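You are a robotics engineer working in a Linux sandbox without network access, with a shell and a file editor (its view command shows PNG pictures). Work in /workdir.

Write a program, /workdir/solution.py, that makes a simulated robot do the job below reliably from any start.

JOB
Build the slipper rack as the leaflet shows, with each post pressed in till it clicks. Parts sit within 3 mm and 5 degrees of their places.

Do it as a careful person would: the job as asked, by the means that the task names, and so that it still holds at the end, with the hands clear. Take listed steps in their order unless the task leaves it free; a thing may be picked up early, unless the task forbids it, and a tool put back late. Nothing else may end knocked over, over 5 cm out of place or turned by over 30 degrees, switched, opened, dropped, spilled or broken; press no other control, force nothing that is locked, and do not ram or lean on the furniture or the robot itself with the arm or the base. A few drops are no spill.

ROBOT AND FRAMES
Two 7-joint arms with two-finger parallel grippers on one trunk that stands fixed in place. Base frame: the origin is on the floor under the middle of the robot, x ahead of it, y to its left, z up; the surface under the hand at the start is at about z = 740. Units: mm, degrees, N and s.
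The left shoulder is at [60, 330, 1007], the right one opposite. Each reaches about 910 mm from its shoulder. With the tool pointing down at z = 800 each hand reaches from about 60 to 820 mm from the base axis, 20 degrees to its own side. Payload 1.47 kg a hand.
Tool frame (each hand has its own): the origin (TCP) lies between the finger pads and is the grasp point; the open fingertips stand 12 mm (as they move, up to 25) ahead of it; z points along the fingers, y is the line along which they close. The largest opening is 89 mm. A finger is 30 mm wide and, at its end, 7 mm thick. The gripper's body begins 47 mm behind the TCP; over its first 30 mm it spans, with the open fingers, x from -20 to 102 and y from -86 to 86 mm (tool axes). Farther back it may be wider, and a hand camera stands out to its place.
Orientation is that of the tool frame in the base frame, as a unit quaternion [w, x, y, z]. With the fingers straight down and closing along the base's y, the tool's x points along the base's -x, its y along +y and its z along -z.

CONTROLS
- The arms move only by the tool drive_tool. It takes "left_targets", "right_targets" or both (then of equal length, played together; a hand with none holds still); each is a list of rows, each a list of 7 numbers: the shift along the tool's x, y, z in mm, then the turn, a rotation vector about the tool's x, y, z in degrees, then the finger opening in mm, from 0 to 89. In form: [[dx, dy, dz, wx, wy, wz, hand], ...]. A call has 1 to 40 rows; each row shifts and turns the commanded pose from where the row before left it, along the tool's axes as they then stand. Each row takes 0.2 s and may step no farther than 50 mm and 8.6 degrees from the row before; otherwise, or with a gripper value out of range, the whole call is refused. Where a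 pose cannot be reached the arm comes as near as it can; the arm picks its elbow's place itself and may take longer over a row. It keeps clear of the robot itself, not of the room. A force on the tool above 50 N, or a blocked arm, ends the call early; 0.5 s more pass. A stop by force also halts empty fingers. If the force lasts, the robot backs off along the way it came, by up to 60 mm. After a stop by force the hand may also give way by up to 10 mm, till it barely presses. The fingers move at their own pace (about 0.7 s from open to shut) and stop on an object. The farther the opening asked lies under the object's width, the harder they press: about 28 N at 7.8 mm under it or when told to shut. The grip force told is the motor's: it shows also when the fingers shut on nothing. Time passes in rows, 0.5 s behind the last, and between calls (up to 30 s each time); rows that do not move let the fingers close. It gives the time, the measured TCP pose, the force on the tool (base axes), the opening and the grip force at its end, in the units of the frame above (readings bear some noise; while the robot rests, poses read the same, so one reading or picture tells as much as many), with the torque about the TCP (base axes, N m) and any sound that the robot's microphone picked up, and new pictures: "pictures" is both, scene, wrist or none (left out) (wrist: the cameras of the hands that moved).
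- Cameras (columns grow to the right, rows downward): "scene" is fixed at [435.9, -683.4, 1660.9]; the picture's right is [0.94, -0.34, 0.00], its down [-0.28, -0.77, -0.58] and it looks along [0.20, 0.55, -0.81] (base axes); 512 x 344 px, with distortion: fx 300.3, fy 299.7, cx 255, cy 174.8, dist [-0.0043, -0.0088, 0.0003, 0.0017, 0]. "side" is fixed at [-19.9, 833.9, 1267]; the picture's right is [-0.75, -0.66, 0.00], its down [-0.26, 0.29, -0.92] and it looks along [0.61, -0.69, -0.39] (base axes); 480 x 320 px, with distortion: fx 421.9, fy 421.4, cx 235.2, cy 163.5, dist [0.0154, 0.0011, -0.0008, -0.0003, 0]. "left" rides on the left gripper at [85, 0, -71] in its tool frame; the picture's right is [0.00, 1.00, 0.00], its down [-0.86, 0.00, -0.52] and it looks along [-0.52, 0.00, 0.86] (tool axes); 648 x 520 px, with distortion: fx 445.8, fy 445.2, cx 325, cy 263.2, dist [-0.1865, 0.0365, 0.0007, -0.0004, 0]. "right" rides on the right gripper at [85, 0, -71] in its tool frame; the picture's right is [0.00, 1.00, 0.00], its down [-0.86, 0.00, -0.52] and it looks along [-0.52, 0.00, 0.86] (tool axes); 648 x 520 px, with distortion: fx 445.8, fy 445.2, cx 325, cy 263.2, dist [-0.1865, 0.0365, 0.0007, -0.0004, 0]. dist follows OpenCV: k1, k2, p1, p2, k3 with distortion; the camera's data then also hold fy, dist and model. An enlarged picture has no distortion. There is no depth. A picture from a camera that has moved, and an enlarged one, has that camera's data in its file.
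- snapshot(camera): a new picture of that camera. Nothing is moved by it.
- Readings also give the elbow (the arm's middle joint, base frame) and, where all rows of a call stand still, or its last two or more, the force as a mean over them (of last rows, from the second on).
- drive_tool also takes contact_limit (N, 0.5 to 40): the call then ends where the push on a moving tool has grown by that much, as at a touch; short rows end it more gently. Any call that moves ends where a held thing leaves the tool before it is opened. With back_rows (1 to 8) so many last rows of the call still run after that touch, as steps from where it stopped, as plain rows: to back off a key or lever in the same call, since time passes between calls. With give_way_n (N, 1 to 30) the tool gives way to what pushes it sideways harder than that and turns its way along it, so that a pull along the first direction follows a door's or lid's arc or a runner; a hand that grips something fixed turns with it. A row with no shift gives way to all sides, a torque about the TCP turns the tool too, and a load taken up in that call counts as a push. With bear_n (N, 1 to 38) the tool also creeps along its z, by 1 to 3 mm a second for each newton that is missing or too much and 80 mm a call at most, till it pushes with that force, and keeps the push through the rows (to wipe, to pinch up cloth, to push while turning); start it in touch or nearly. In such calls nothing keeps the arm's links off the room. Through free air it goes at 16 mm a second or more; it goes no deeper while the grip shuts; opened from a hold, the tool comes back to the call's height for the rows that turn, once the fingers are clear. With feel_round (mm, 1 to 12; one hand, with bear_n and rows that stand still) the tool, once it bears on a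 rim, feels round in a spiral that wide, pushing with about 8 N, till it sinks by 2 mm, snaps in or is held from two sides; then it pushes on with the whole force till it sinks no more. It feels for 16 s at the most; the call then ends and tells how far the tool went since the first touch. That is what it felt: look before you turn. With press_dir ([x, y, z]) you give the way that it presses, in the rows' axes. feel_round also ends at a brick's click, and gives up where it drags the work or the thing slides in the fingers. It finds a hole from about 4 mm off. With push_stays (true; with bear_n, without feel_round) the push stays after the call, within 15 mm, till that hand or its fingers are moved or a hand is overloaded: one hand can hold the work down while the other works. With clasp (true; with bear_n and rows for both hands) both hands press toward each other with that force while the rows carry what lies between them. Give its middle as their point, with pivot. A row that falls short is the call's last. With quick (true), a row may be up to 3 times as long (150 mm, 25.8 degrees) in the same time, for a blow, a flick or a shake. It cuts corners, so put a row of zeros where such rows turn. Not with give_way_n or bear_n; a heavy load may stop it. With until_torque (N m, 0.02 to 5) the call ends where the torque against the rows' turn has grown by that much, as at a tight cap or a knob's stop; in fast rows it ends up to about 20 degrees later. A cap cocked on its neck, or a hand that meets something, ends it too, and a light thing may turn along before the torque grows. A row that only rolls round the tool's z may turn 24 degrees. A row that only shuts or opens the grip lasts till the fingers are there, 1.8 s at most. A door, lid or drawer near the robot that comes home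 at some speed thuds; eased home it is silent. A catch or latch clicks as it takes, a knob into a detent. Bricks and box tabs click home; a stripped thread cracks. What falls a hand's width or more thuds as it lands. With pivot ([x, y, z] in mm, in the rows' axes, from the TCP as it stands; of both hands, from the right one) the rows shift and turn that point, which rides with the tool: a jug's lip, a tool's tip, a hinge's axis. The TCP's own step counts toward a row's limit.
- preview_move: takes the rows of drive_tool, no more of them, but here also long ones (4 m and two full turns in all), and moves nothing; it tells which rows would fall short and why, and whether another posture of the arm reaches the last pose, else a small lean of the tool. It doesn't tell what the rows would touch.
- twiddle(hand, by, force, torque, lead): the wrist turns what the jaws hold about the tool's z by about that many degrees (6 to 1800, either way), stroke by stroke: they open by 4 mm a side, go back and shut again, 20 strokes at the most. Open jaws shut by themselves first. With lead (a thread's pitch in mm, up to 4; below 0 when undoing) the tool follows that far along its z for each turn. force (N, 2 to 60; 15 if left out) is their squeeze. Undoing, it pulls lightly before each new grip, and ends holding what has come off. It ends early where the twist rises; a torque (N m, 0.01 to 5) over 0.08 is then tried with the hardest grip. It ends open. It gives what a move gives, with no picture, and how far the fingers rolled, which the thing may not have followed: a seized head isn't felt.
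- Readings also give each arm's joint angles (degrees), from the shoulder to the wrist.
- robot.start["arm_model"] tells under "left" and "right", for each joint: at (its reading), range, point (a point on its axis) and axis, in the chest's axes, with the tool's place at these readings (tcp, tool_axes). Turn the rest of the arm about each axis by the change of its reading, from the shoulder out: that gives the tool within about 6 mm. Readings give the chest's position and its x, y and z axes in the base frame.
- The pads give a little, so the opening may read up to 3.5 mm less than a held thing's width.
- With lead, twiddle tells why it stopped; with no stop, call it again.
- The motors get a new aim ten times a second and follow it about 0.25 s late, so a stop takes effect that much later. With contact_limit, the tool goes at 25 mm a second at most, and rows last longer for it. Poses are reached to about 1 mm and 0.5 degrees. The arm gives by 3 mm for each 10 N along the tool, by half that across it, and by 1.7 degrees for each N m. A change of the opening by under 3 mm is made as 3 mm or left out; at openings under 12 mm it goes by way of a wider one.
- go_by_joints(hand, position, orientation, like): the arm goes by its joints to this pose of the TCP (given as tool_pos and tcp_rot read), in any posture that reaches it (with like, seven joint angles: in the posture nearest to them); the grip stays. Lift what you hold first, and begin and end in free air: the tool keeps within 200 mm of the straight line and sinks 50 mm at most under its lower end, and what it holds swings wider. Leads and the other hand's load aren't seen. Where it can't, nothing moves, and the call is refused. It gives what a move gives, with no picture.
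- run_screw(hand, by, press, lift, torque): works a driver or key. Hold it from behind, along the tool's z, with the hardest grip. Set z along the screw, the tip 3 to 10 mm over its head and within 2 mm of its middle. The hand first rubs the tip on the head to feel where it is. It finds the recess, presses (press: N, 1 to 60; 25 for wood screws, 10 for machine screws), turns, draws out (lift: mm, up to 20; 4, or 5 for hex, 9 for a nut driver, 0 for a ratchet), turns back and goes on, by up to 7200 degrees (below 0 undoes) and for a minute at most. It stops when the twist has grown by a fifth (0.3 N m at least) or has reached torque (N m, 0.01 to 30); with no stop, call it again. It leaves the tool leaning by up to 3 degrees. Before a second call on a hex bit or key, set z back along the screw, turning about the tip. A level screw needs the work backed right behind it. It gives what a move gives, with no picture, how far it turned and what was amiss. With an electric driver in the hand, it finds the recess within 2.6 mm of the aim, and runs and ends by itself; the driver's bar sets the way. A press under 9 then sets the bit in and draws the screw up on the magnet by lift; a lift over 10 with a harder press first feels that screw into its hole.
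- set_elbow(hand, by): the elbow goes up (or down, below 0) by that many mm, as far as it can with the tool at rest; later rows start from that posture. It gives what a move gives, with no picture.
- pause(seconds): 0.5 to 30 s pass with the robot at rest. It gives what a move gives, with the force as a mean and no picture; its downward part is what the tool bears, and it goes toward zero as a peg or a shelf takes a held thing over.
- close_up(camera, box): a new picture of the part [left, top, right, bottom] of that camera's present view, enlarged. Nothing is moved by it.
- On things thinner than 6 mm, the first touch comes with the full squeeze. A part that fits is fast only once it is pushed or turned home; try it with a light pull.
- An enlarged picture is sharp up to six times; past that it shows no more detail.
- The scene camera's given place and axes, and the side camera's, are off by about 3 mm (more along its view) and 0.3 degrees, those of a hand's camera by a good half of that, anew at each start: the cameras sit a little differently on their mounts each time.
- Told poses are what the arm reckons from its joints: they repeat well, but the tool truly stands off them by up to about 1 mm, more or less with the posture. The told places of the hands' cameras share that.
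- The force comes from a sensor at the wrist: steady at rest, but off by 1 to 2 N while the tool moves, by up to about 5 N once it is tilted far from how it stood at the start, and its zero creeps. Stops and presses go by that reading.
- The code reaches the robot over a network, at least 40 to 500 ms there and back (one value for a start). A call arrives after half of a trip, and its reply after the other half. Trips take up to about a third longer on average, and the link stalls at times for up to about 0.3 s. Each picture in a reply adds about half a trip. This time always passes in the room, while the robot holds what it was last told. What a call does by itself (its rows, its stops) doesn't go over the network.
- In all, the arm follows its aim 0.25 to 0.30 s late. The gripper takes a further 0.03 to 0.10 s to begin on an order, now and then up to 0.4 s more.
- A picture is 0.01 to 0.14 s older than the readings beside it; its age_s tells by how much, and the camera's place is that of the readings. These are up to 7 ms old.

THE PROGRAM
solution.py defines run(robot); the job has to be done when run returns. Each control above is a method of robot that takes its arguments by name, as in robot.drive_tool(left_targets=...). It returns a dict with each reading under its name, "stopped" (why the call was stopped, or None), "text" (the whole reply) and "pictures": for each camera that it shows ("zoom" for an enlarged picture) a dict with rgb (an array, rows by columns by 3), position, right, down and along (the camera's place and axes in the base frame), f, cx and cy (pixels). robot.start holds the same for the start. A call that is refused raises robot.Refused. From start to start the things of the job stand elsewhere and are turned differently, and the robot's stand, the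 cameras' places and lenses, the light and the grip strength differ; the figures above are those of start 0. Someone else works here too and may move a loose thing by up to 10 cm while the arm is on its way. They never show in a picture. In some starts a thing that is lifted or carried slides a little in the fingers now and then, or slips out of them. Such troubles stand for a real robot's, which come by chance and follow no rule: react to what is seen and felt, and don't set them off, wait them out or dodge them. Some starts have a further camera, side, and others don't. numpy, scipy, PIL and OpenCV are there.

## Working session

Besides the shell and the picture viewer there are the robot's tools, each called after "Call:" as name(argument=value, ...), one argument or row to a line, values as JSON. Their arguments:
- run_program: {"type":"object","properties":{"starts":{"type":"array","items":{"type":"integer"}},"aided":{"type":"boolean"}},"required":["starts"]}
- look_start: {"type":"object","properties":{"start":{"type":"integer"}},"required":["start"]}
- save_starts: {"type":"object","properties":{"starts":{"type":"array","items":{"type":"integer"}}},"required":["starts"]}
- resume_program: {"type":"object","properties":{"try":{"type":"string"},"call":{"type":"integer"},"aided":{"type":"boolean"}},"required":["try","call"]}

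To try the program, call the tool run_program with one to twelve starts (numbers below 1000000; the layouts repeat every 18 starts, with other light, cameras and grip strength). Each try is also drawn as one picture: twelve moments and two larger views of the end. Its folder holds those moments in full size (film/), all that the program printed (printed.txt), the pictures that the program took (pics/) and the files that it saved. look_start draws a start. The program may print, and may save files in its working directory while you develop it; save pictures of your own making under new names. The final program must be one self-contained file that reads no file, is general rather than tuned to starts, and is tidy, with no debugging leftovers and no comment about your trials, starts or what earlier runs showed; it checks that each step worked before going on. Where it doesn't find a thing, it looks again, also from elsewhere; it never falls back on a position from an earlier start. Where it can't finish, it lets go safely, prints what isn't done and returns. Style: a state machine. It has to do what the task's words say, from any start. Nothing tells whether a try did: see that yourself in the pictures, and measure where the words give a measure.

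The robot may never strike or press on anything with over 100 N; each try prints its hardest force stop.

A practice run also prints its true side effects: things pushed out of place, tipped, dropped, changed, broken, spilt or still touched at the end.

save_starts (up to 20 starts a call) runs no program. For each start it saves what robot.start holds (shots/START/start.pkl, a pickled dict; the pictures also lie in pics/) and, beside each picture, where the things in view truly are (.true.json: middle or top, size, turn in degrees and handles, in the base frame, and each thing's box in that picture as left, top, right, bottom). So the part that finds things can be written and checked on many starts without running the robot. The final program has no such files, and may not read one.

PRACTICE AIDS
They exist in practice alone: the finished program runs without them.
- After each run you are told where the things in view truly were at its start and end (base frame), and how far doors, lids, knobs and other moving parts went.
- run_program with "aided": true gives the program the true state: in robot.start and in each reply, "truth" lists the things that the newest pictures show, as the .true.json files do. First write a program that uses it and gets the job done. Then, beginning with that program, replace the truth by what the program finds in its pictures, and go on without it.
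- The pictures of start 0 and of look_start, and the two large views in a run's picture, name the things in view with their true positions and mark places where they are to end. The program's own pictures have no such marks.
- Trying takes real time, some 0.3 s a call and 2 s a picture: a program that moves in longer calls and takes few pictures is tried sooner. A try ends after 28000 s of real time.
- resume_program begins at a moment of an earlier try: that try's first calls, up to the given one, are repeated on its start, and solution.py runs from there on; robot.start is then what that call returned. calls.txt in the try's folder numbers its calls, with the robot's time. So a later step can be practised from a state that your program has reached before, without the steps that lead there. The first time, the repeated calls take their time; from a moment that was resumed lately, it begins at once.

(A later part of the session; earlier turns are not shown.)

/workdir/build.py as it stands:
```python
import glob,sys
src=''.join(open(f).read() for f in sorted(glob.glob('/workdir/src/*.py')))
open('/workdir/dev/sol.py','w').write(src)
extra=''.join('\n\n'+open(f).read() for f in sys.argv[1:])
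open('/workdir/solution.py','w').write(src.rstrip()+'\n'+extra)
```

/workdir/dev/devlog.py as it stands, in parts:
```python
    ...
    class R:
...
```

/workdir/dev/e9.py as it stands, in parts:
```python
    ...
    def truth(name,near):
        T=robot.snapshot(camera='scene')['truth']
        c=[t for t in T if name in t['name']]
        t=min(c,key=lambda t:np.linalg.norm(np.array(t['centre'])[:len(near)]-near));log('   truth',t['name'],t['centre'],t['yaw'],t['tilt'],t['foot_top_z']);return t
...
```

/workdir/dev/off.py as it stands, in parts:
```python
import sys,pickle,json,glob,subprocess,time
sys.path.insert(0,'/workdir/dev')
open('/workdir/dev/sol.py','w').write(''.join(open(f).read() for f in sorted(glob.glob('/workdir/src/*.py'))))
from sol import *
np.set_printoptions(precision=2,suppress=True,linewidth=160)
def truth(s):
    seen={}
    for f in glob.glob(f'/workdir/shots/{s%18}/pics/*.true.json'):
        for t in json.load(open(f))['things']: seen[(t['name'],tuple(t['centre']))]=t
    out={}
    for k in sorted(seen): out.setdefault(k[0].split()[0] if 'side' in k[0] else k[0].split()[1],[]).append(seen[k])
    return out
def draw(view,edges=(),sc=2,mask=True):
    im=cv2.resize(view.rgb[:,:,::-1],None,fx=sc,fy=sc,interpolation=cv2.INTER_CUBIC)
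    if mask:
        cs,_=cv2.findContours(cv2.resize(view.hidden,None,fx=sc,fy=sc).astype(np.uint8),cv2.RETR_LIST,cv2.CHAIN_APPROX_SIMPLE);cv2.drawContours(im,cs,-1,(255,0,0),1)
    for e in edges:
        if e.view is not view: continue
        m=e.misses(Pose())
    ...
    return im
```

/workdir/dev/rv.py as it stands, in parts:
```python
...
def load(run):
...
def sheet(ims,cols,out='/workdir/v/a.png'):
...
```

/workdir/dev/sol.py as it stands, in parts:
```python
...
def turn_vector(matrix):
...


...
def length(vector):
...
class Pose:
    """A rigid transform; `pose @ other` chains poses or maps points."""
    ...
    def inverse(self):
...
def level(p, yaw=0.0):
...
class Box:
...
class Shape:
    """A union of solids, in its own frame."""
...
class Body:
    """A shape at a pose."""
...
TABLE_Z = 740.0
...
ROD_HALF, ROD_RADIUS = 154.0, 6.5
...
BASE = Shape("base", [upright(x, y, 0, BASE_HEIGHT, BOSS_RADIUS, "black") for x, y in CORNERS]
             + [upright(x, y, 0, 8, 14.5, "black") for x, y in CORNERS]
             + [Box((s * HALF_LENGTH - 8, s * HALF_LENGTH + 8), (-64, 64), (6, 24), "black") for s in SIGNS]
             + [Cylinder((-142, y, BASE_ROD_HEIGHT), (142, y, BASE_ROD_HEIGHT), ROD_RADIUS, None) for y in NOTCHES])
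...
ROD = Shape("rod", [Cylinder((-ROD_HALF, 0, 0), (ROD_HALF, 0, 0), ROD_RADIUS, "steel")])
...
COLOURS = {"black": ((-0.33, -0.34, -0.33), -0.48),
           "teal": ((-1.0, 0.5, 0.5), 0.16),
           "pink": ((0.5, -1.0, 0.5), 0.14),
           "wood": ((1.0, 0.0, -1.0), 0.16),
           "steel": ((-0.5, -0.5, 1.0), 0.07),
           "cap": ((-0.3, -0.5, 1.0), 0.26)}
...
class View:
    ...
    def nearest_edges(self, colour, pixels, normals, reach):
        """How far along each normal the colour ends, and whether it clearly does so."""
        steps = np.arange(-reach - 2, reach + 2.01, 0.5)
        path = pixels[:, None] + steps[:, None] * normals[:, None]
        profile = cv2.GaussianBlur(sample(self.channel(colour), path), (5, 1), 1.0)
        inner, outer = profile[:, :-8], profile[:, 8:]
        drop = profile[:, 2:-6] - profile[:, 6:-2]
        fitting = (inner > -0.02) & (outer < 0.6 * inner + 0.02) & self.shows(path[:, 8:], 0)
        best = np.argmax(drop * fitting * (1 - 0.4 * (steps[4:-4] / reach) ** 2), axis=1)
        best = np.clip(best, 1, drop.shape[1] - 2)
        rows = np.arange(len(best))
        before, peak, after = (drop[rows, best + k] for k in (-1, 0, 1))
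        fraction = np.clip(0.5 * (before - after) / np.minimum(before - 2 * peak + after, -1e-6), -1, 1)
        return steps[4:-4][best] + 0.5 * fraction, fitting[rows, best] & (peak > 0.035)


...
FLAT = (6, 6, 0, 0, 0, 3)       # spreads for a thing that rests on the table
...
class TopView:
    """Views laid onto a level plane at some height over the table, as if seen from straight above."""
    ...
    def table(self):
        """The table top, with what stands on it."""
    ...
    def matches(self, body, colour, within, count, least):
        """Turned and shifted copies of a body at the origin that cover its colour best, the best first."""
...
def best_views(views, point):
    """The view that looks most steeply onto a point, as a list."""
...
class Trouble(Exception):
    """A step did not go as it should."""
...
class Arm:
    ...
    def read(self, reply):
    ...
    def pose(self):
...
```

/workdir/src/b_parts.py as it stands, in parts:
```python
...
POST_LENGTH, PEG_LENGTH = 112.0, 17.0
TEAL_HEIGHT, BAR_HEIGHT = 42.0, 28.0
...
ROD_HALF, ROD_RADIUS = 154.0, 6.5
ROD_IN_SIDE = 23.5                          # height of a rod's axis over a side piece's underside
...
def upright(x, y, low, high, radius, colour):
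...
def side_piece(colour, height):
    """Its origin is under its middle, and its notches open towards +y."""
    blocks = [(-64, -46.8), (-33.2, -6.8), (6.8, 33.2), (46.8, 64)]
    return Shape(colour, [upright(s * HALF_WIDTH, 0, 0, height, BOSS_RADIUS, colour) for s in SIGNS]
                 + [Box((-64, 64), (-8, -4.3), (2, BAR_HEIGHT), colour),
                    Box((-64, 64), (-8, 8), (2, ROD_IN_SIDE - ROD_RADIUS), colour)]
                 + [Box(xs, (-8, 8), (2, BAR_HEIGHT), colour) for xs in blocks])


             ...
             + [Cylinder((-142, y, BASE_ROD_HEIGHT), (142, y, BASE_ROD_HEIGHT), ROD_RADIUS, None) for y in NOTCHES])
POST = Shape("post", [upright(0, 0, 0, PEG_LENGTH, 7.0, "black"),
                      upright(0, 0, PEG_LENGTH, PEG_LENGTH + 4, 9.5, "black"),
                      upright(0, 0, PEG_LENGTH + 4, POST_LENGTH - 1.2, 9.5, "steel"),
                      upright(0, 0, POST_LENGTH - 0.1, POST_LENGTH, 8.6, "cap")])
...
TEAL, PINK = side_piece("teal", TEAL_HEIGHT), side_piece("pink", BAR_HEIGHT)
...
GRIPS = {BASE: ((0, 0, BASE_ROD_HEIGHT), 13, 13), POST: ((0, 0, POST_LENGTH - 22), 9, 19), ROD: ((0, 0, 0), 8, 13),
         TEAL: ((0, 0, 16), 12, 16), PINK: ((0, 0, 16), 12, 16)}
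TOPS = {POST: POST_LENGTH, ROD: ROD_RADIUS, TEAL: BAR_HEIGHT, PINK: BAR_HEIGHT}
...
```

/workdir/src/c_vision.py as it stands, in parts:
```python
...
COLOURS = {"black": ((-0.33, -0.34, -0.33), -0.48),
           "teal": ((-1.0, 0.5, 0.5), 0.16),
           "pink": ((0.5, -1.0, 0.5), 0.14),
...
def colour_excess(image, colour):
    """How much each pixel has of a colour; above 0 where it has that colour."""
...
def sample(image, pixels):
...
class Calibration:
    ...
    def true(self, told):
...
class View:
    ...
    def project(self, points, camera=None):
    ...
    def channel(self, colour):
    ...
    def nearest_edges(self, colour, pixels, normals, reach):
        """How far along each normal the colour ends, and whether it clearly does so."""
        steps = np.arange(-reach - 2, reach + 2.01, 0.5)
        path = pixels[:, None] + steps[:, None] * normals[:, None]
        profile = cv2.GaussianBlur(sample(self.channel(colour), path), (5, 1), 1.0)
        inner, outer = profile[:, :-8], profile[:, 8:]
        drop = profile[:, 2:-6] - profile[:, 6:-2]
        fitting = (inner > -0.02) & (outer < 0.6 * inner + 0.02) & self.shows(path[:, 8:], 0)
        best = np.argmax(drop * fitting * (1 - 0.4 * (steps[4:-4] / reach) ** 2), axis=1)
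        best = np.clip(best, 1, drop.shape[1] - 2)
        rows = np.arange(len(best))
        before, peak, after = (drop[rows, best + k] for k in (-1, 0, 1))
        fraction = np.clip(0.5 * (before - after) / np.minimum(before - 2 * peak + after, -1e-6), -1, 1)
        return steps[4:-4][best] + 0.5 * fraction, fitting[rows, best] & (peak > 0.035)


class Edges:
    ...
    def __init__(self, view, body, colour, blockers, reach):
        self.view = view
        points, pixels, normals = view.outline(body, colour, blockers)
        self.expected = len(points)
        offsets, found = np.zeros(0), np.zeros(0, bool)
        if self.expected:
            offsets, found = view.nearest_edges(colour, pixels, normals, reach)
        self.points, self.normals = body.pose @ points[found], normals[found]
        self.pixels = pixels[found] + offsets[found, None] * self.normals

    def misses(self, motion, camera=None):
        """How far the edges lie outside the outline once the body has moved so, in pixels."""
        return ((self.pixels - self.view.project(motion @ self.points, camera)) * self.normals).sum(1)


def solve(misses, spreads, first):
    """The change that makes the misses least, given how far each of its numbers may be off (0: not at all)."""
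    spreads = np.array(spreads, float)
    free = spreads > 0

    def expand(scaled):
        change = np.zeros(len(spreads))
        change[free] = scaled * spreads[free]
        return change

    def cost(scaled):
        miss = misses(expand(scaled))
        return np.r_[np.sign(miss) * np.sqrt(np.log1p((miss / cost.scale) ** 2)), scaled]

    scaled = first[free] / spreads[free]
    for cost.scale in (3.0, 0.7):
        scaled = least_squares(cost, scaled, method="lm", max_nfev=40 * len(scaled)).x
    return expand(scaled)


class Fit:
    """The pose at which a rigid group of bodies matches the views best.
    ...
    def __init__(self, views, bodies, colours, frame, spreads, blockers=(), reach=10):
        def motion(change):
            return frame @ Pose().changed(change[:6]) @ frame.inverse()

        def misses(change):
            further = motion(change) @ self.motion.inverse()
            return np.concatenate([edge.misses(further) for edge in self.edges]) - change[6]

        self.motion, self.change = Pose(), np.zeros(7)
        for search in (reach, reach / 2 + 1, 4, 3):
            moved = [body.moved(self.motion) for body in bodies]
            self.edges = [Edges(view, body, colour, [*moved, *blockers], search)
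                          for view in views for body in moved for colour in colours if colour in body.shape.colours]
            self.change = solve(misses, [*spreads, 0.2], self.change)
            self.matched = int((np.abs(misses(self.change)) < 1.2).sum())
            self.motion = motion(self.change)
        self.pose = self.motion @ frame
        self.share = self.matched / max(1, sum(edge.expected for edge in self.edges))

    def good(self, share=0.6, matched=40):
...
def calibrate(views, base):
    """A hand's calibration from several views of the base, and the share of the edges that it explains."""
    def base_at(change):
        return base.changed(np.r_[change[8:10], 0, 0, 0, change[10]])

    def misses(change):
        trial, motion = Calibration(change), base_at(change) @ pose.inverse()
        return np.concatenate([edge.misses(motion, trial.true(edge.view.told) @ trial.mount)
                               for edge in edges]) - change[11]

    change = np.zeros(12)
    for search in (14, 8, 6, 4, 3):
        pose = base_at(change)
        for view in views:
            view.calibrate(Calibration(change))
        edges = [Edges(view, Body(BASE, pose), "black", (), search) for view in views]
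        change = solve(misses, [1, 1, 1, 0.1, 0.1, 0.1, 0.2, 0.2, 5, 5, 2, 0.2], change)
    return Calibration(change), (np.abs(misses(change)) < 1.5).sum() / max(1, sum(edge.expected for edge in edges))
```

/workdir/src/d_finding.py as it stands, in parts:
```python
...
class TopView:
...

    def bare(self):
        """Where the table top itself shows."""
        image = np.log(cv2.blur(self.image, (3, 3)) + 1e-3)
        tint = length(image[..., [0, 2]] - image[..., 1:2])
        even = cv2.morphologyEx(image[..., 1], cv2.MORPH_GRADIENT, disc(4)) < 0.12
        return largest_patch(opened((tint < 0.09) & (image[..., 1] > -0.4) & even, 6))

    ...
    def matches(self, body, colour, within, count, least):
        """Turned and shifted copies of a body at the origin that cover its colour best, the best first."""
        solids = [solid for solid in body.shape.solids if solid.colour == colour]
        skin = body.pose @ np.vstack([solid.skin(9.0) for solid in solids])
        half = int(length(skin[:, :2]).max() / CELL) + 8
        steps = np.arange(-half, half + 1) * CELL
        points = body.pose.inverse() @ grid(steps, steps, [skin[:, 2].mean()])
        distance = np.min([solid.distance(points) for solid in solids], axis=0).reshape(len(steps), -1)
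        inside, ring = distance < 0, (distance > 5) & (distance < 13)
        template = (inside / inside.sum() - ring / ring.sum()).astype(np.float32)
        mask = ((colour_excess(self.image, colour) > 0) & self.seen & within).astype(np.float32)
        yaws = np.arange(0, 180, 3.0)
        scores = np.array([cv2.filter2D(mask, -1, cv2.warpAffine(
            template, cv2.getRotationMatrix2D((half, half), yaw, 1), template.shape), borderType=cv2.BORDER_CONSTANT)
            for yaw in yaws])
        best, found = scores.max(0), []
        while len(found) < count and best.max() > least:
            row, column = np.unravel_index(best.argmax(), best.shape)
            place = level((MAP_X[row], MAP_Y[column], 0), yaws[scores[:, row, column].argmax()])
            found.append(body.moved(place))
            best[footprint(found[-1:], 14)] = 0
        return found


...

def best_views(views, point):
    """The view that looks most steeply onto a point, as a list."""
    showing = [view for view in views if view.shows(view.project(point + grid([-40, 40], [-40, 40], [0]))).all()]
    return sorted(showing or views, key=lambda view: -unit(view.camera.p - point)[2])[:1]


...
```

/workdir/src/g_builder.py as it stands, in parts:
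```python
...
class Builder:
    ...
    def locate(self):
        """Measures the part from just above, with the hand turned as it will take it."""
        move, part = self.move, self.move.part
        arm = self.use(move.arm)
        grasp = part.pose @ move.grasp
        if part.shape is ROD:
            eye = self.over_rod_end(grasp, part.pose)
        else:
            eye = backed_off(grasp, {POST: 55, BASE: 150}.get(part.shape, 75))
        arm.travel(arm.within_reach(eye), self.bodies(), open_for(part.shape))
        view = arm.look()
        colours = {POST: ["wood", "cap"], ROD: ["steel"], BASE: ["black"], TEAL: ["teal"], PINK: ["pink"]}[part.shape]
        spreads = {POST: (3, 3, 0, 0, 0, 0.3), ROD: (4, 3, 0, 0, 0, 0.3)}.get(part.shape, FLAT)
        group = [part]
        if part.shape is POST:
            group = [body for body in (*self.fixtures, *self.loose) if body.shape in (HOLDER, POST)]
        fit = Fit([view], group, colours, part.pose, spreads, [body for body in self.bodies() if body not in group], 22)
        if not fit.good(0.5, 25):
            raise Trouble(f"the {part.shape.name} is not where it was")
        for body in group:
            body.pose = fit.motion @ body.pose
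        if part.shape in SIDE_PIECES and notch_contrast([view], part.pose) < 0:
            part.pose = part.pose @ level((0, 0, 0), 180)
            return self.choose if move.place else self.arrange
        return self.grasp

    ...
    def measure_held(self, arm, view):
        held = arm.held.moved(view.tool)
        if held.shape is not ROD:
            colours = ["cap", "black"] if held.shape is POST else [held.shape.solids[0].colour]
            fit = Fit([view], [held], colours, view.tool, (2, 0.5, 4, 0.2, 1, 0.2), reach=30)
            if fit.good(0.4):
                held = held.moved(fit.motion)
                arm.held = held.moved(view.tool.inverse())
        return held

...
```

View /workdir/v/a.png

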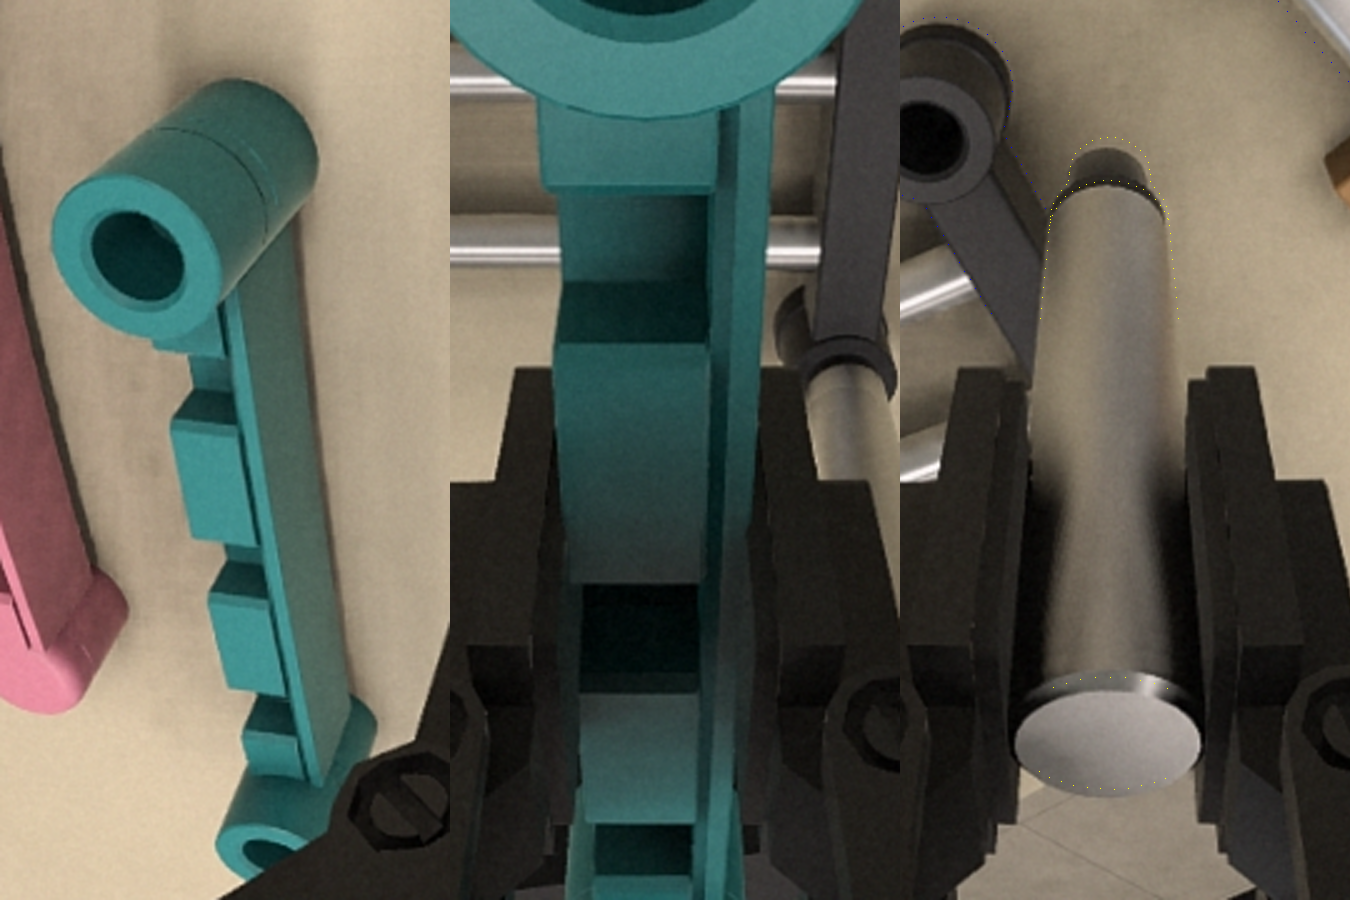

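```bash
cd /workdir && python - <<'E'
p='src/b_parts.py';s=open(p).read()
s=s.replace('''                 + [Box((-64, 64), (-8, -4.3), (2, BAR_HEIGHT), colour),
                    Box((-64, 64), (-8, 8), (2, ROD_IN_SIDE - ROD_RADIUS), colour)]
                 + [Box(xs, (-8, 8), (2, BAR_HEIGHT), colour) for xs in blocks])''','''                 + [Box((-64, 64), (-8.5, -4.8), (5, BAR_HEIGHT), colour),
                    Box((-64, 64), (-8.5, 8.5), (5, ROD_IN_SIDE - ROD_RADIUS), colour)]
                 + [Box(xs, (-8.5, 8.5), (5, BAR_HEIGHT), colour) for xs in blocks])''')
s=s.replace('blocks = [(-64, -46.8), (-33.2, -6.8), (6.8, 33.2), (46.8, 64)]','blocks = [(-64, -47.5), (-32.5, -7.5), (7.5, 32.5), (47.5, 64)]')
s=s.replace('TEAL: ((0, 0, 16), 12, 16), PINK: ((0, 0, 16), 12, 16)}','TEAL: ((0, 0, 16), 12, 17), PINK: ((0, 0, 16), 12, 17)}')
s=s.replace('POST = Shape("post", [upright(0, 0, 0, PEG_LENGTH, 7.0, "black"),','POST = Shape("post", [upright(0, 0, 0, 2, 5.5, "black"),\n                      upright(0, 0, 2, PEG_LENGTH, 7.0, "black"),')
open(p,'w').write(s)
p='src/c_vision.py';s=open(p).read()
s=s.replace('''        self.pixels = pixels[found] + offsets[found, None] * self.normals
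''','''        self.pixels = pixels[found] + offsets[found, None] * self.normals
        self.doubt = np.hypot(0.65, 0.15 * view.focal[0] / length(self.points - view.camera.p))
''')
s=s.replace('''    def misses(self, motion, camera=None):
        """How far the edges lie outside the outline once the body has moved so, in pixels."""
        return ((self.pixels - self.view.project(motion @ self.points, camera)) * self.normals).sum(1)
''','''    def misses(self, motion, bloom=0.0, camera=None):
        """How far the edges lie off the outline once the body has moved so, as a multiple of their doubt."""
        outside = ((self.pixels - self.view.project(motion @ self.points, camera)) * self.normals).sum(1)
        return (outside - bloom) / self.doubt
''')
s=s.replace('''def solve(misses, spreads, first):
    """The change that makes the misses least, given how far each of its numbers may be off (0: not at all)."""''','''def solve(misses, spreads, first, worth):
    """The change that makes the misses least, given how far each of its numbers may be off (0: not at all).

    Neighbouring edges err together, so all of them count only as much as `worth` independent ones.
    """''')
s=s.replace('''        return np.r_[np.sign(miss) * np.sqrt(np.log1p((miss / cost.scale) ** 2)), scaled]
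''','''        weight = min(1.0, worth / max(1, len(miss)))
        return np.r_[np.sign(miss) * np.sqrt(weight * np.log1p((miss / cost.scale) ** 2)), scaled]
''')
s=s.replace('for cost.scale in (3.0, 0.7):','for cost.scale in (4.0, 1.0):')
s=s.replace('''            return np.concatenate([edge.misses(further) for edge in self.edges]) - change[6]
''','''            return np.concatenate([edge.misses(further, change[6]) for edge in self.edges])
''')
s=s.replace('''            self.change = solve(misses, [*spreads, 0.2], self.change)
            self.matched = int((np.abs(misses(self.change)) < 1.2).sum())''','''            self.change = solve(misses, [*spreads, 3.0 if "steel" in colours else 0.4], self.change, 60)
            self.matched = int((np.abs(misses(self.change)) < 1.8).sum())''')
s=s.replace('''        return np.concatenate([edge.misses(motion, trial.true(edge.view.told) @ trial.mount)
                               for edge in edges]) - change[11]''','''        return np.concatenate([edge.misses(motion, change[11], trial.true(edge.view.told) @ trial.mount)
                               for edge in edges])''')
s=s.replace('5, 5, 2, 0.2], change)','5, 5, 2, 0.2], change, 2000)')
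s=s.replace('(np.abs(misses(change)) < 1.5).sum()','(np.abs(misses(change)) < 2.2).sum()')
open(p,'w').write(s)
E
cat > dev/t9.py <<'E'
from rv import *
A=load('011_start17');B=load('011_start7')
for V in (A,B):
  for i,v in enumerate(V):
    if v.held and v.held.shape is TEAL:
        for sp in ((1,0.5,4,0,0.4,0.1),(1,0.5,4,0,3,0.1)):
            f=Fit([v],[v.held],['teal'],v.tool,sp,reach=30)
            print(i,'teal',f.change,round(f.share,2),f.matched,'abs',(v.tool.inverse()@f.motion@v.held.pose).p,turn_vector((v.tool.inverse()@f.motion@v.held.pose).R@np.diag([1,-1,-1]))[[1]], (v.tool.inverse()@f.motion@v.held.pose).R[:,2])
    if v.held and v.held.shape is POST:
        for cols in (['black'],['cap'],['cap','black']):
            f=Fit([v],[v.held],cols,v.tool,(0.7,0.4,4,0,0.3,0),reach=20)
            print(i,'post',cols,f.change,round(f.share,2),f.matched)
E
python dev/t9.py
```

```text
22 post ['black'] [-0.18 -0.46 -1.08  0.   -0.11  0.   -0.23] 0.65 24
22 post ['cap'] [-0.39 -0.13 -0.96  0.    0.13  0.   -0.44] 0.55 11
22 post ['cap', 'black'] [-0.3  -0.41 -1.08  0.    0.04  0.   -0.44] 0.62 36
24 post ['black'] [-0.24  0.08 -1.04  0.   -0.13  0.   -0.17] 0.76 28
24 post ['cap'] [-0.36 -0.26 -0.58  0.    0.12  0.   -0.41] 0.65 13
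24 post ['cap', 'black'] [-0.69  0.05 -0.26  0.    0.01  0.   -0.38] 0.72 42
26 post ['black'] [-0.14 -0.62 -1.6   0.   -0.07  0.   -0.14] 0.87 33
26 post ['cap'] [-0.5  -0.04 -0.65  0.    0.18  0.   -0.59] 1.0 20
26 post ['cap', 'black'] [-0.68 -0.53 -0.54  0.    0.07  0.   -0.39] 0.9 55
28 post ['black'] [-0.28 -0.65 -1.58  0.   -0.11  0.   -0.35] 0.7 26
28 post ['cap'] [-0.59  0.02 -1.49  0.    0.19  0.   -0.66] 1.0 21
28 post ['cap', 'black'] [-0.42 -0.6  -1.65  0.    0.07  0.   -0.52] 0.81 46
30 teal [-0.8  -0.43 -0.5   0.   -0.03 -0.26  0.3 ] 0.86 120 abs [-0.82 -0.43 27.5 ] [-0.03] [ 0. -0. -1.]
30 teal [-0.9  -0.41 -1.04  0.   -0.45 -0.27  0.28] 0.89 123 abs [-1.12 -0.41 26.96] [-0.45] [ 0.01 -0.   -1.  ]
31 teal [ 0.17  0.08 -0.08  0.    0.17 -0.05 -0.12] 0.92 128 abs [-2.29  0.41 24.62] [-2.31] [ 0.04 -0.   -1.  ]
31 teal [ 0.6   0.09  2.27  0.    2.02 -0.05  0.13] 0.93 129 abs [-1.06  0.42 27.04] [-0.46] [ 0.01 -0.   -1.  ]
32 teal [ 2.42  0.62  3.86  0.   -0.01  0.29 -0.28] 0.83 114 abs [-1.02  1.65 26.63] [-4.] [ 0.07 -0.01 -1.  ]
32 teal [ 2.44  0.59  4.21  0.    0.19  0.3  -0.16] 0.81 113 abs [-0.92  1.62 26.99] [-3.8] [ 0.07 -0.01 -1.  ]
33 teal [ 0.12 -0.75  0.15  0.    0.13  0.17 -0.06] 0.84 118 abs [-1.73  0.92 24.89] [-5.43] [ 0.09 -0.01 -1.  ]
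33 teal [ 0.52 -0.72  3.69  0.    2.71  0.16  0.28] 0.83 116 abs [-0.23  0.95 28.49] [-2.85] [ 0.05 -0.01 -1.  ]
22 post ['black'] [-0.27  0.65 -3.14  0.   -0.07  0.   -0.13] 0.57 21
22 post ['cap'] [-0.63 -0.13 -2.73  0.    0.21  0.   -0.62] 1.0 20
22 post ['cap', 'black'] [-0.48  0.58 -2.86  0.    0.07  0.   -0.38] 0.66 38
24 post ['black'] [-0.18  0.08 -1.77  0.   -0.08  0.   -0.11] 0.85 33
24 post ['cap'] [-0.44  0.22 -1.32  0.    0.14  0.   -0.43] 0.86 18
24 post ['cap', 'black'] [-0.66  0.11 -1.17  0.    0.13  0.   -0.29] 0.83 50
26 post ['black'] [-0.17  0.61 -2.13  0.   -0.18  0.   -0.06] 0.81 26
26 post ['cap'] [-0.07  0.27 -1.45  0.   -0.01  0.   -0.01] 0.21 4
26 post ['cap', 'black'] [-0.27  0.62 -1.72  0.   -0.23  0.   -0.11] 0.56 28
28 post ['black'] [-0.23  0.6  -1.25  0.   -0.07  0.   -0.22] 0.7 26
28 post ['cap'] [-0.65 -0.02 -1.47  0.    0.21  0.   -0.66] 1.0 21
28 post ['cap', 'black'] [-0.37  0.54 -1.65  0.    0.23  0.   -0.46] 0.78 45
30 teal [ 0.8   0.32  0.87  0.   -0.07 -0.17  0.52] 0.92 119 abs [ 0.77  0.32 28.87] [-0.07] [ 0. -0. -1.]
30 teal [ 0.79  0.32  0.76  0.   -0.15 -0.18  0.51] 0.92 119 abs [ 0.71  0.32 28.76] [-0.15] [ 0. -0. -1.]
31 teal [2.63 0.17 5.68 0.   0.01 0.15 0.42] 0.88 126 abs [ 0.39  1.02 28.32] [-4.88] [ 0.09 -0.   -1.  ]
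31 teal [ 2.61  0.14  5.54  0.   -0.12  0.17  0.47] 0.9 128 abs [ 0.32  0.99 28.17] [-5.01] [ 0.09 -0.   -1.  ]
32 teal [ 2.2  -0.19  7.42  0.    0.07  0.06  0.53] 0.91 149 abs [-0.28  0.69 27.68] [-10.66] [ 0.18 -0.   -0.98]
32 teal [ 2.24 -0.19  7.72  0.    0.33  0.06  0.53] 0.94 154 abs [-0.15  0.69 27.99] [-10.4] [ 0.18 -0.   -0.98]
34 teal [ 0.83  0.28 -1.99  0.   -0.11  0.22  0.32] 0.72 91 abs [ 0.77  0.28 26.01] [0.] [ 0.  0. -1.]
34 teal [ 0.22  0.43 -5.91  0.   -3.55  0.22  0.34] 0.82 103 abs [-1.51  0.43 22.04] [0.] [ 0.06  0.   -1.  ]
35 teal [ 2.82  0.13  7.15  0.   -0.05 -0.02  0.56] 0.94 136 abs [ 0.25 -0.54 26.92] [0.63] [ 0.09  0.01 -1.  ]
35 teal [ 2.66  0.14  6.14  0.   -0.78 -0.03  0.44] 0.93 133 abs [-0.15 -0.53 25.88] [0.62] [ 0.11  0.01 -0.99]
36 teal [ 2.4   0.12  7.01  0.    0.09 -0.08  0.55] 0.94 149 abs [-0.08 -0.56 26.08] [0.64] [ 0.19  0.01 -0.98]
36 teal [ 2.5   0.12  7.77  0.    0.68 -0.08  0.62] 0.98 156 abs [ 0.22 -0.56 26.86] [0.65] [ 0.18  0.01 -0.98]
```

```bash
cd /workdir && cat > dev/t10.py <<'E'
from rv import *
A=load('011_start17');B=load('011_start7')
ims=[]
for V,s in ((A,17),(B,7)):
    views=V[16:21];top=TopView(views,18);table=top.table()
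    print([(t['centre'][:2],t['yaw']) for t in truth(s)['teal']])
    for b in top.matches(Body(TEAL,level((0,0,TABLE_Z))),'teal',table,2,.5):
        near=best_views(views,b.pose.p)
        f=Fit(near,[b],['teal'],b.pose,FLAT,reach=8)
        print(b.pose.p,b.pose.yaw,f.pose.p,f.pose.yaw,f.change[6],f.share)
        v=near[0];c=v.project(b.pose.p).astype(int);im=draw(v,f.edges,5,False)
        x0,y0=np.clip(c-(85,45),0,v.size-(170,90))*5
        ims.append(im[y0:y0+450,x0:x0+850])
sheet(ims,2)
E
python dev/t10.py
```

```text
[([405.0, 302.0], 12.0), ([482.0, 383.0], 5.0)]
[480. 382. 740.] 96.00000000000001 [479.11 381.34 740.  ] 94.98746414716955 -1.4624562660742506 0.7344632768361582
[400. 300. 740.] 102.0 [398.25 301.16 740.  ] 101.82040559738343 -1.337504246858411 0.5903614457831325
[([478.0, 446.0], 7.0), ([663.0, 474.0], -175.0)]
[662. 474. 740.] 92.99999999999999 [661.46 474.44 740.  ] 93.99740727821343 -0.5703780455503317 0.7799043062200957
[474. 444. 740.] 96.00000000000001 [472.89 446.79 740.  ] 96.56672611455926 -1.5532004743057501 0.6416666666666667
```

View /workdir/v/a.png

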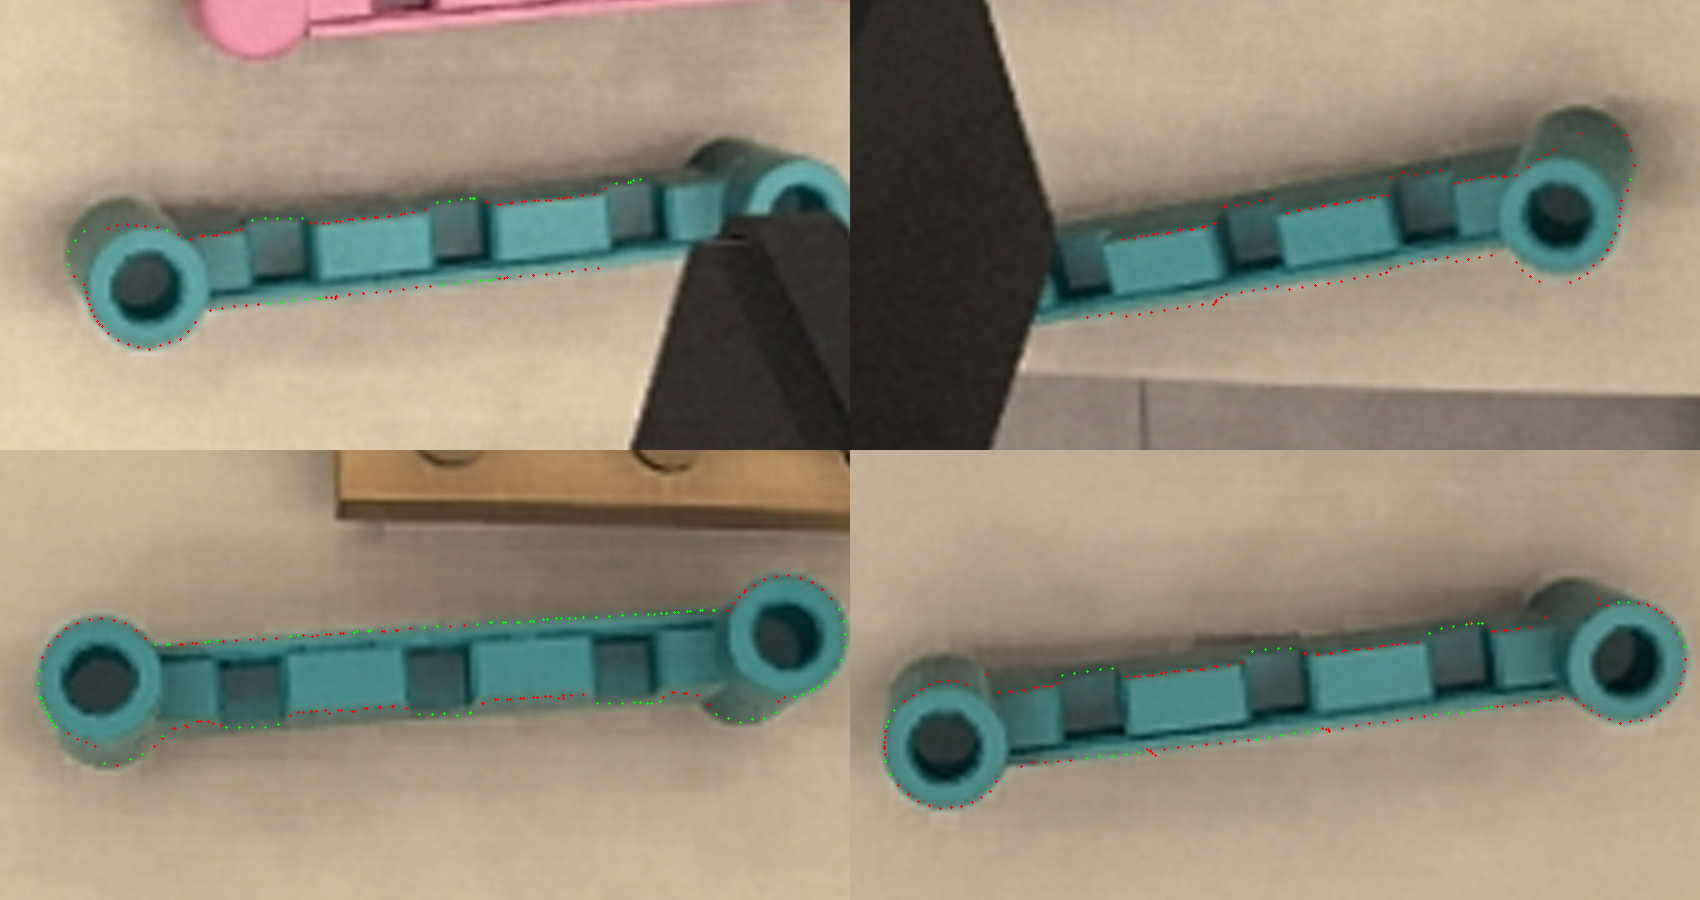

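```bash
cd /workdir && cat dev/t4.py; cat > dev/t11.py <<'E'
from rv import *
import sol
sets=[]
for r,s in (('011_start17',17),('011_start7',7)):
    V=load(r);sets+=[(V[16:21],s),(V[:5],s)]
tops=[TopView(v,18) for v,s in sets];tabs=[t.table() for t in tops]
def ev(shape,col):
    out=[]
    for (views,s),top,table in zip(sets,tops,tabs):
        for v in views: v.channels={}
        T=np.array([t['centre'][:2] for t in truth(s)[col]])
        for b in top.matches(Body(shape,level((0,0,TABLE_Z))),col,table,2,.5):
            f=Fit(best_views(views,b.pose.p),[b],[col],b.pose,FLAT,reach=8)
            d=f.pose.p[:2]-T;d=d[length(d).argmin()];out.append([*d,f.change[6],f.share])
    out=np.array(out);print(col,sol.COLOURS[col],out[:,0].round(1),out[:,1].round(1),out[:,2:].mean(0))
ev(TEAL,'teal');ev(PINK,'pink')
sol.COLOURS['teal']=((-1,1.25,-.25),.06);ev(TEAL,'teal')
sol.COLOURS['teal']=((-1,1.0,-.25),-.1);ev(TEAL,'teal')
sol.COLOURS['teal']=((-1,.9,-.3),-.17);ev(TEAL,'teal')
E
python dev/t11.py; sed -i 's/(outer < 0.6 \* inner + 0.02)/(outer < 0.08 * inner + 0.02)/' src/c_vision.py; python dev/t11.py
```

```text
from off import *
ims=[]
for s in(0,5,7,8,9,12,15,17):
    d=pickle.load(open(f'runs/008_start{s}/views.pkl','rb'));T=truth(s)
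    vs=[View(v[5],Calibration(),v[4]) for v in d if v[0]=='survey']
    top=TopView(vs,18);table=top.table()
    out={};line=''
    for shape,col,n in((BASE,'black',1),(TEAL,'teal',2),(PINK,'pink',2),(HOLDER,'wood',1),(CRADLE,'wood',1)):
        ms=find(vs,top,shape,col,table,n+1,.1);out[shape.name]=ms[:n]
        line+=f' {shape.name} '+' '.join('%.2f'%m.score for m in ms)
        if n==2:
            for m in ms[:2]:
                P=m.pose;tt=min(T[shape.name],key=lambda t:length(np.array(t['centre'][:2])-P.p[:2]))
                line+=' (%.0f %.0f %.1f)'%(length(P.p[:2]-tt['centre'][:2]),wrap(P.yaw+90-tt['yaw']),notch_contrast(best_views(vs,P.p),P)*1e6)
    print(s,line)
    known=sum(out.values(),[]);known+=[Body(ROD,out['cradle'][0].pose@Pose(p)) for p in CRADLE_SLOTS]
    lf=find_leaflet(top,table,known)
    im=np.clip(top.image[:,:,::-1]*170,0,255).astype(np.uint8).copy()
    for m,c in((table,(0,255,0)),(footprint(known+lf,0),(0,0,255))):
        cv2.drawContours(im,cv2.findContours(m.astype(np.uint8),cv2.RETR_LIST,cv2.CHAIN_APPROX_SIMPLE)[0],-1,c,2)
    ims.append(cv2.resize(im[::-1,::-1],None,fx=.45,fy=.45,interpolation=cv2.INTER_AREA))
cv2.imwrite('v/a.png',np.vstack([np.hstack(ims[i:i+4]) for i in(0,4)]))
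teal ((-1.0, 0.5, 0.5), 0.16) [-2.9 -6.7 -3.6 -6.3 -1.5 -5.1  2.2 -2.2] [-1.7 -0.8 -0.6  2.3  0.4  0.8  4.9  4.3] [-1.13  0.67]
pink ((0.5, -1.0, 0.5), 0.14) [-1.7 -0.9 -2.1 -1.6 -1.5 -3.9  2.4 -0.3] [-0.6 -1.9  1.8  2.2  0.7  1.1  5.3  5.7] [-0.24  0.93]
teal ((-1, 1.25, -0.25), 0.06) [-2.8 -5.5 -3.6 -5.3 -5.  -1.8 -2.1  1.9] [-2.6 -2.6 -0.3  1.3  1.   0.4  4.4  5. ] [-1.01  0.69]
teal ((-1, 1.0, -0.25), -0.1) [ -2.3  -1.7  -2.7 223.8  -3.1  -2.   -0.2   1.7] [  -1.2   -1.6    2.1 -275.7    1.8    0.4    5.5    4.9] [-0.43  0.78]
teal ((-1, 0.9, -0.3), -0.17) [ -0.6  -1.6  -0.7 223.8  -2.8  -2.1   0.1   1.6] [  -1.3   -1.7    1.9 -275.6    1.8    0.4    5.5    4.9] [-0.18  0.83]
teal ((-1.0, 0.5, 0.5), 0.16) [-2.9 -6.8 -3.6 -6.3 -1.5 -5.1  2.2 -2.2] [-1.7 -0.8 -0.6  2.3  0.4  0.8  4.9  4.3] [-1.13  0.67]
pink ((0.5, -1.0, 0.5), 0.14) [-1.7 -0.9 -2.1 -1.6 -1.5 -3.9  2.4 -0.3] [-0.6 -1.9  1.8  2.2  0.7  1.1  5.3  5.7] [-0.24  0.93]
teal ((-1, 1.25, -0.25), 0.06) [-2.9 -2.1 -3.  -1.5 -5.  -1.8 -2.2  1.9] [-1.4 -1.7  1.4  1.1  1.1  0.4  4.7  5. ] [-0.85  0.75]
teal ((-1, 1.0, -0.25), -0.1) [ -2.3  -1.7  -2.6 223.8  -3.1  -2.   -0.2   1.7] [  -1.1   -1.6    2.2 -275.7    1.8    0.4    5.5    4.9] [-0.42  0.78]
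teal ((-1, 0.9, -0.3), -0.17) [ -0.6  -1.6  -0.7 223.8  -2.8  -2.1   0.1   1.6] [  -1.3   -1.7    1.9 -275.6    1.9    0.4    5.5    4.9] [-0.17  0.83]
```

```bash
cd /workdir && python - <<'E'
p='src/c_vision.py';s=open(p).read()
s=s.replace('(outer < 0.08 * inner + 0.02)','(outer < 0.6 * inner + 0.02)')
s=s.replace('"teal": ((-1.0, 0.5, 0.5), 0.16)','"teal": ((-1.0, 0.95, -0.27), -0.13)')
open(p,'w').write(s)
p='src/d_finding.py';s=open(p).read()
s=s.replace('''        mask = ((colour_excess(self.image, colour) > 0) & self.seen & within).astype(np.float32)
''','''        mask = (self.coloured(colour) & within).astype(np.float32)
''')
s=s.replace('''    def bare(self):''','''    def coloured(self, colour):
        if colour == "teal":        # its edges are told by their darkness too, but its patches by their hue alone
            return self.seen & (self.image @ np.float32([-1, 0.5, 0.5]) > 0.16)
        return self.seen & (colour_excess(self.image, colour) > 0)

    def bare(self):''')
open(p,'w').write(s)
p='src/g_builder.py';s=open(p).read()
s=s.replace('''        colours = {POST: ["wood", "cap"], ROD: ["steel"], BASE: ["black"], TEAL: ["teal"], PINK: ["pink"]}[part.shape]
        spreads = {POST: (3, 3, 0, 0, 0, 0.3), ROD: (4, 3, 0, 0, 0, 0.3)}.get(part.shape, FLAT)''','''        colours = {POST: ["wood", "cap"], ROD: ["steel"], BASE: ["black"], TEAL: ["teal"], PINK: ["pink"]}[part.shape]
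        spreads = {POST: (3, 3, 0, 0, 0, 0.3), ROD: (0, 3, 0, 0, 0, 0.1)}.get(part.shape, FLAT)''')
s=s.replace('''            body.pose = fit.motion @ body.pose
        if part.shape in SIDE''','''            body.pose = fit.motion @ body.pose
        if part.shape is ROD:
            part.pose = by_its_end(view, part.pose)
        if part.shape in SIDE''')
s=s.replace('''            fit = Fit([view], [held], colours, view.tool, (2, 0.5, 4, 0.2, 1, 0.2), reach=30)
            if fit.good(0.4):''','''            tilt = 3.0 if self.move.tries else 0.3
            fit = Fit([view], [held], colours, view.tool, (0.8, 0.5, 4, 0.15, tilt, 0.1), reach=30)
            if fit.good(0.4, 20):''')
open(p,'w').write(s)
p='src/d_finding.py';s=open(p).read()
s=s.replace('''def best_views(''','''def by_its_end(view, rod):
    """A rod's pose, shifted along the rod to where its shine ends at the end that is nearer to the camera."""
    side = np.sign((rod.inverse() @ view.camera.p)[0])
    steps, angles = np.arange(-20, 20.1, 0.25), np.radians(np.arange(-50, 51, 10))
    points = np.array([[(side * (ROD_HALF + step), ROD_RADIUS * np.sin(angle), ROD_RADIUS * np.cos(angle))
                        for angle in angles] for step in steps])
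    shine = sample(view.channel("steel"), view.project(rod @ points)).mean(1)
    drop = shine[:-6] - shine[6:]
    if drop.max() < 0.06:
        raise Trouble("the rod's end is not to be seen")
    return rod @ Pose((side * steps[3:-3][drop.argmax()], 0, 0))


def best_views(''')
open(p,'w').write(s)
E
sed -i '/^sol.COLOURS/d' dev/t11.py; python dev/t11.py; python dev/t9.py | grep teal | cut -c1-90; cat > dev/t12.py <<'E'
from rv import *
v=load('011_start7')[37]
f=Fit([v],[v.part],['steel'],v.part.pose,(0,3,0,0,0,.1),[b for b in v.bodies if b is not v.part],22);print(f.change,f.share,f.matched,f.pose.p)
print(by_its_end(v,f.pose).p)
E
python dev/t12.py
```

```text
teal ((-1.0, 0.95, -0.27), -0.13) [-2.  -1.6 -2.3 -1.  -2.1 -2.9  1.7 -0. ] [-1.1 -1.7  2.   1.1  0.4  1.8  4.9  5.5] [-0.24  0.82]
pink ((0.5, -1.0, 0.5), 0.14) [-1.7 -0.9 -2.1 -1.6 -1.5 -3.9  2.4 -0.3] [-0.6 -1.9  1.8  2.2  0.7  1.1  5.3  5.7] [-0.24  0.93]
30 teal [-0.75 -0.36 -0.49  0.    0.07 -0.28  0.27] 0.96 133 abs [-0.72 -0.36 27.51] [0.07
30 teal [-0.62 -0.39 -0.04  0.    0.59 -0.23  0.16] 0.98 186 abs [-0.33 -0.39 27.96] [0.59
31 teal [ 0.16  0.08 -0.18  0.    0.12 -0.05 -0.01] 0.95 131 abs [-2.33  0.41 24.52] [-2.3
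31 teal [ 0.42  0.07  1.35  0.    1.32 -0.04  0.18] 0.94 130 abs [-1.55  0.4  26.1 ] [-1.1
32 teal [ 2.46  0.64  3.79  0.   -0.01  0.29 -0.2 ] 0.82 113 abs [-0.98  1.67 26.56] [-4.]
32 teal [ 2.45  0.62  3.8   0.   -0.02  0.3  -0.17] 0.8 111 abs [-0.99  1.66 26.57] [-4.01
33 teal [ 0.13 -0.73  0.08  0.    0.1   0.16  0.01] 0.83 117 abs [-1.74  0.94 24.82] [-5.4
33 teal [ 0.34 -0.71  2.12  0.    1.58  0.15  0.23] 0.83 116 abs [-0.9   0.96 26.9 ] [-3.9
30 teal [ 0.86  0.35  0.91  0.    0.02 -0.17  0.58] 0.96 125 abs [ 0.88  0.35 28.91] [0.02
30 teal [ 0.95  0.37  1.34  0.    0.4  -0.17  0.61] 0.97 127 abs [ 1.14  0.37 29.34] [0.4]
31 teal [ 2.66  0.17  5.59  0.   -0.08  0.15  0.64] 0.9 128 abs [ 0.39  1.02 28.23] [-4.97
31 teal [ 2.5   0.16  4.57  0.   -0.83  0.17  0.52] 0.89 128 abs [-0.07  1.   27.18] [-5.7
32 teal [ 2.28 -0.16  7.07  0.   -0.01  0.05  0.65] 0.9 146 abs [-0.23  0.73 27.33] [-10.7
32 teal [ 2.21 -0.16  6.56  0.   -0.37  0.06  0.54] 0.92 146 abs [-0.43  0.73 26.81] [-11.
34 teal [ 0.92  0.27 -2.04  0.    0.07  0.2   0.12] 0.83 104 abs [ 0.95  0.27 25.96] [0.] 
34 teal [ 1.38  0.23 -0.09  0.    1.94  0.16  0.04] 0.81 104 abs [ 2.33  0.23 27.89] [-0.]
35 teal [ 2.82  0.14  7.04  0.   -0.13 -0.03  0.72] 0.95 137 abs [ 0.23 -0.53 26.81] [0.62
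35 teal [ 2.57  0.15  5.37  0.   -1.34 -0.03  0.48] 0.9 129 abs [-0.44 -0.53 25.08] [0.61]
36 teal [ 2.5   0.13  6.67  0.   -0.   -0.09  0.69] 0.91 147 abs [-0.02 -0.55 25.73] [0.63
36 teal [ 2.44  0.13  6.39  0.   -0.24 -0.09  0.65] 0.92 147 abs [-0.15 -0.55 25.44] [0.63
[ 0.   -1.61  0.    0.    0.    0.02 -2.3 ] 0.5072463768115942 35 [ 625.08 -145.49  762.  ]
[ 626.08 -145.49  762.  ]
```

```bash
cd /workdir && sed -i 's/points = np.array(\[\[(side \* (ROD_HALF + step)/points = np.array([[(side * (ROD_HALF - 0.8 + step)/' src/d_finding.py && python build.py dev/devlog.py && ls runs/011_start7/film runs/011_start7/pics | head -40; cat runs/011_start7/printed.txt; tail -3 runs/011_start7/calls.txt | cut -c1-300
```

```text
runs/011_start7/film:
00_0s.png
01_25s.png
02_53s.png
03_77s.png
04_99s.png
05_126s.png
06_163s.png
07_212s.png
08_273s.png
09_322s.png
10_400s.png
11_478s.png

runs/011_start7/pics:
000_left.json
000_left.png
000_right.json
000_right.png
000_scene.json
000_scene.png
000_side.json
000_side.png
005_right.json
005_right.png
007_right.json
007_right.png
015_left.json
015_left.png
019_left.json
019_left.png
021_left.json
021_left.png
026_left.json
026_left.png
040_left.json
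040_left.png
043_left.json
043_left.png
046_left.json
Trouble: the rod is not where it was
230 470.6 s drive_tool
231 476.4 s drive_tool
232 477.5 s drive_tool
```

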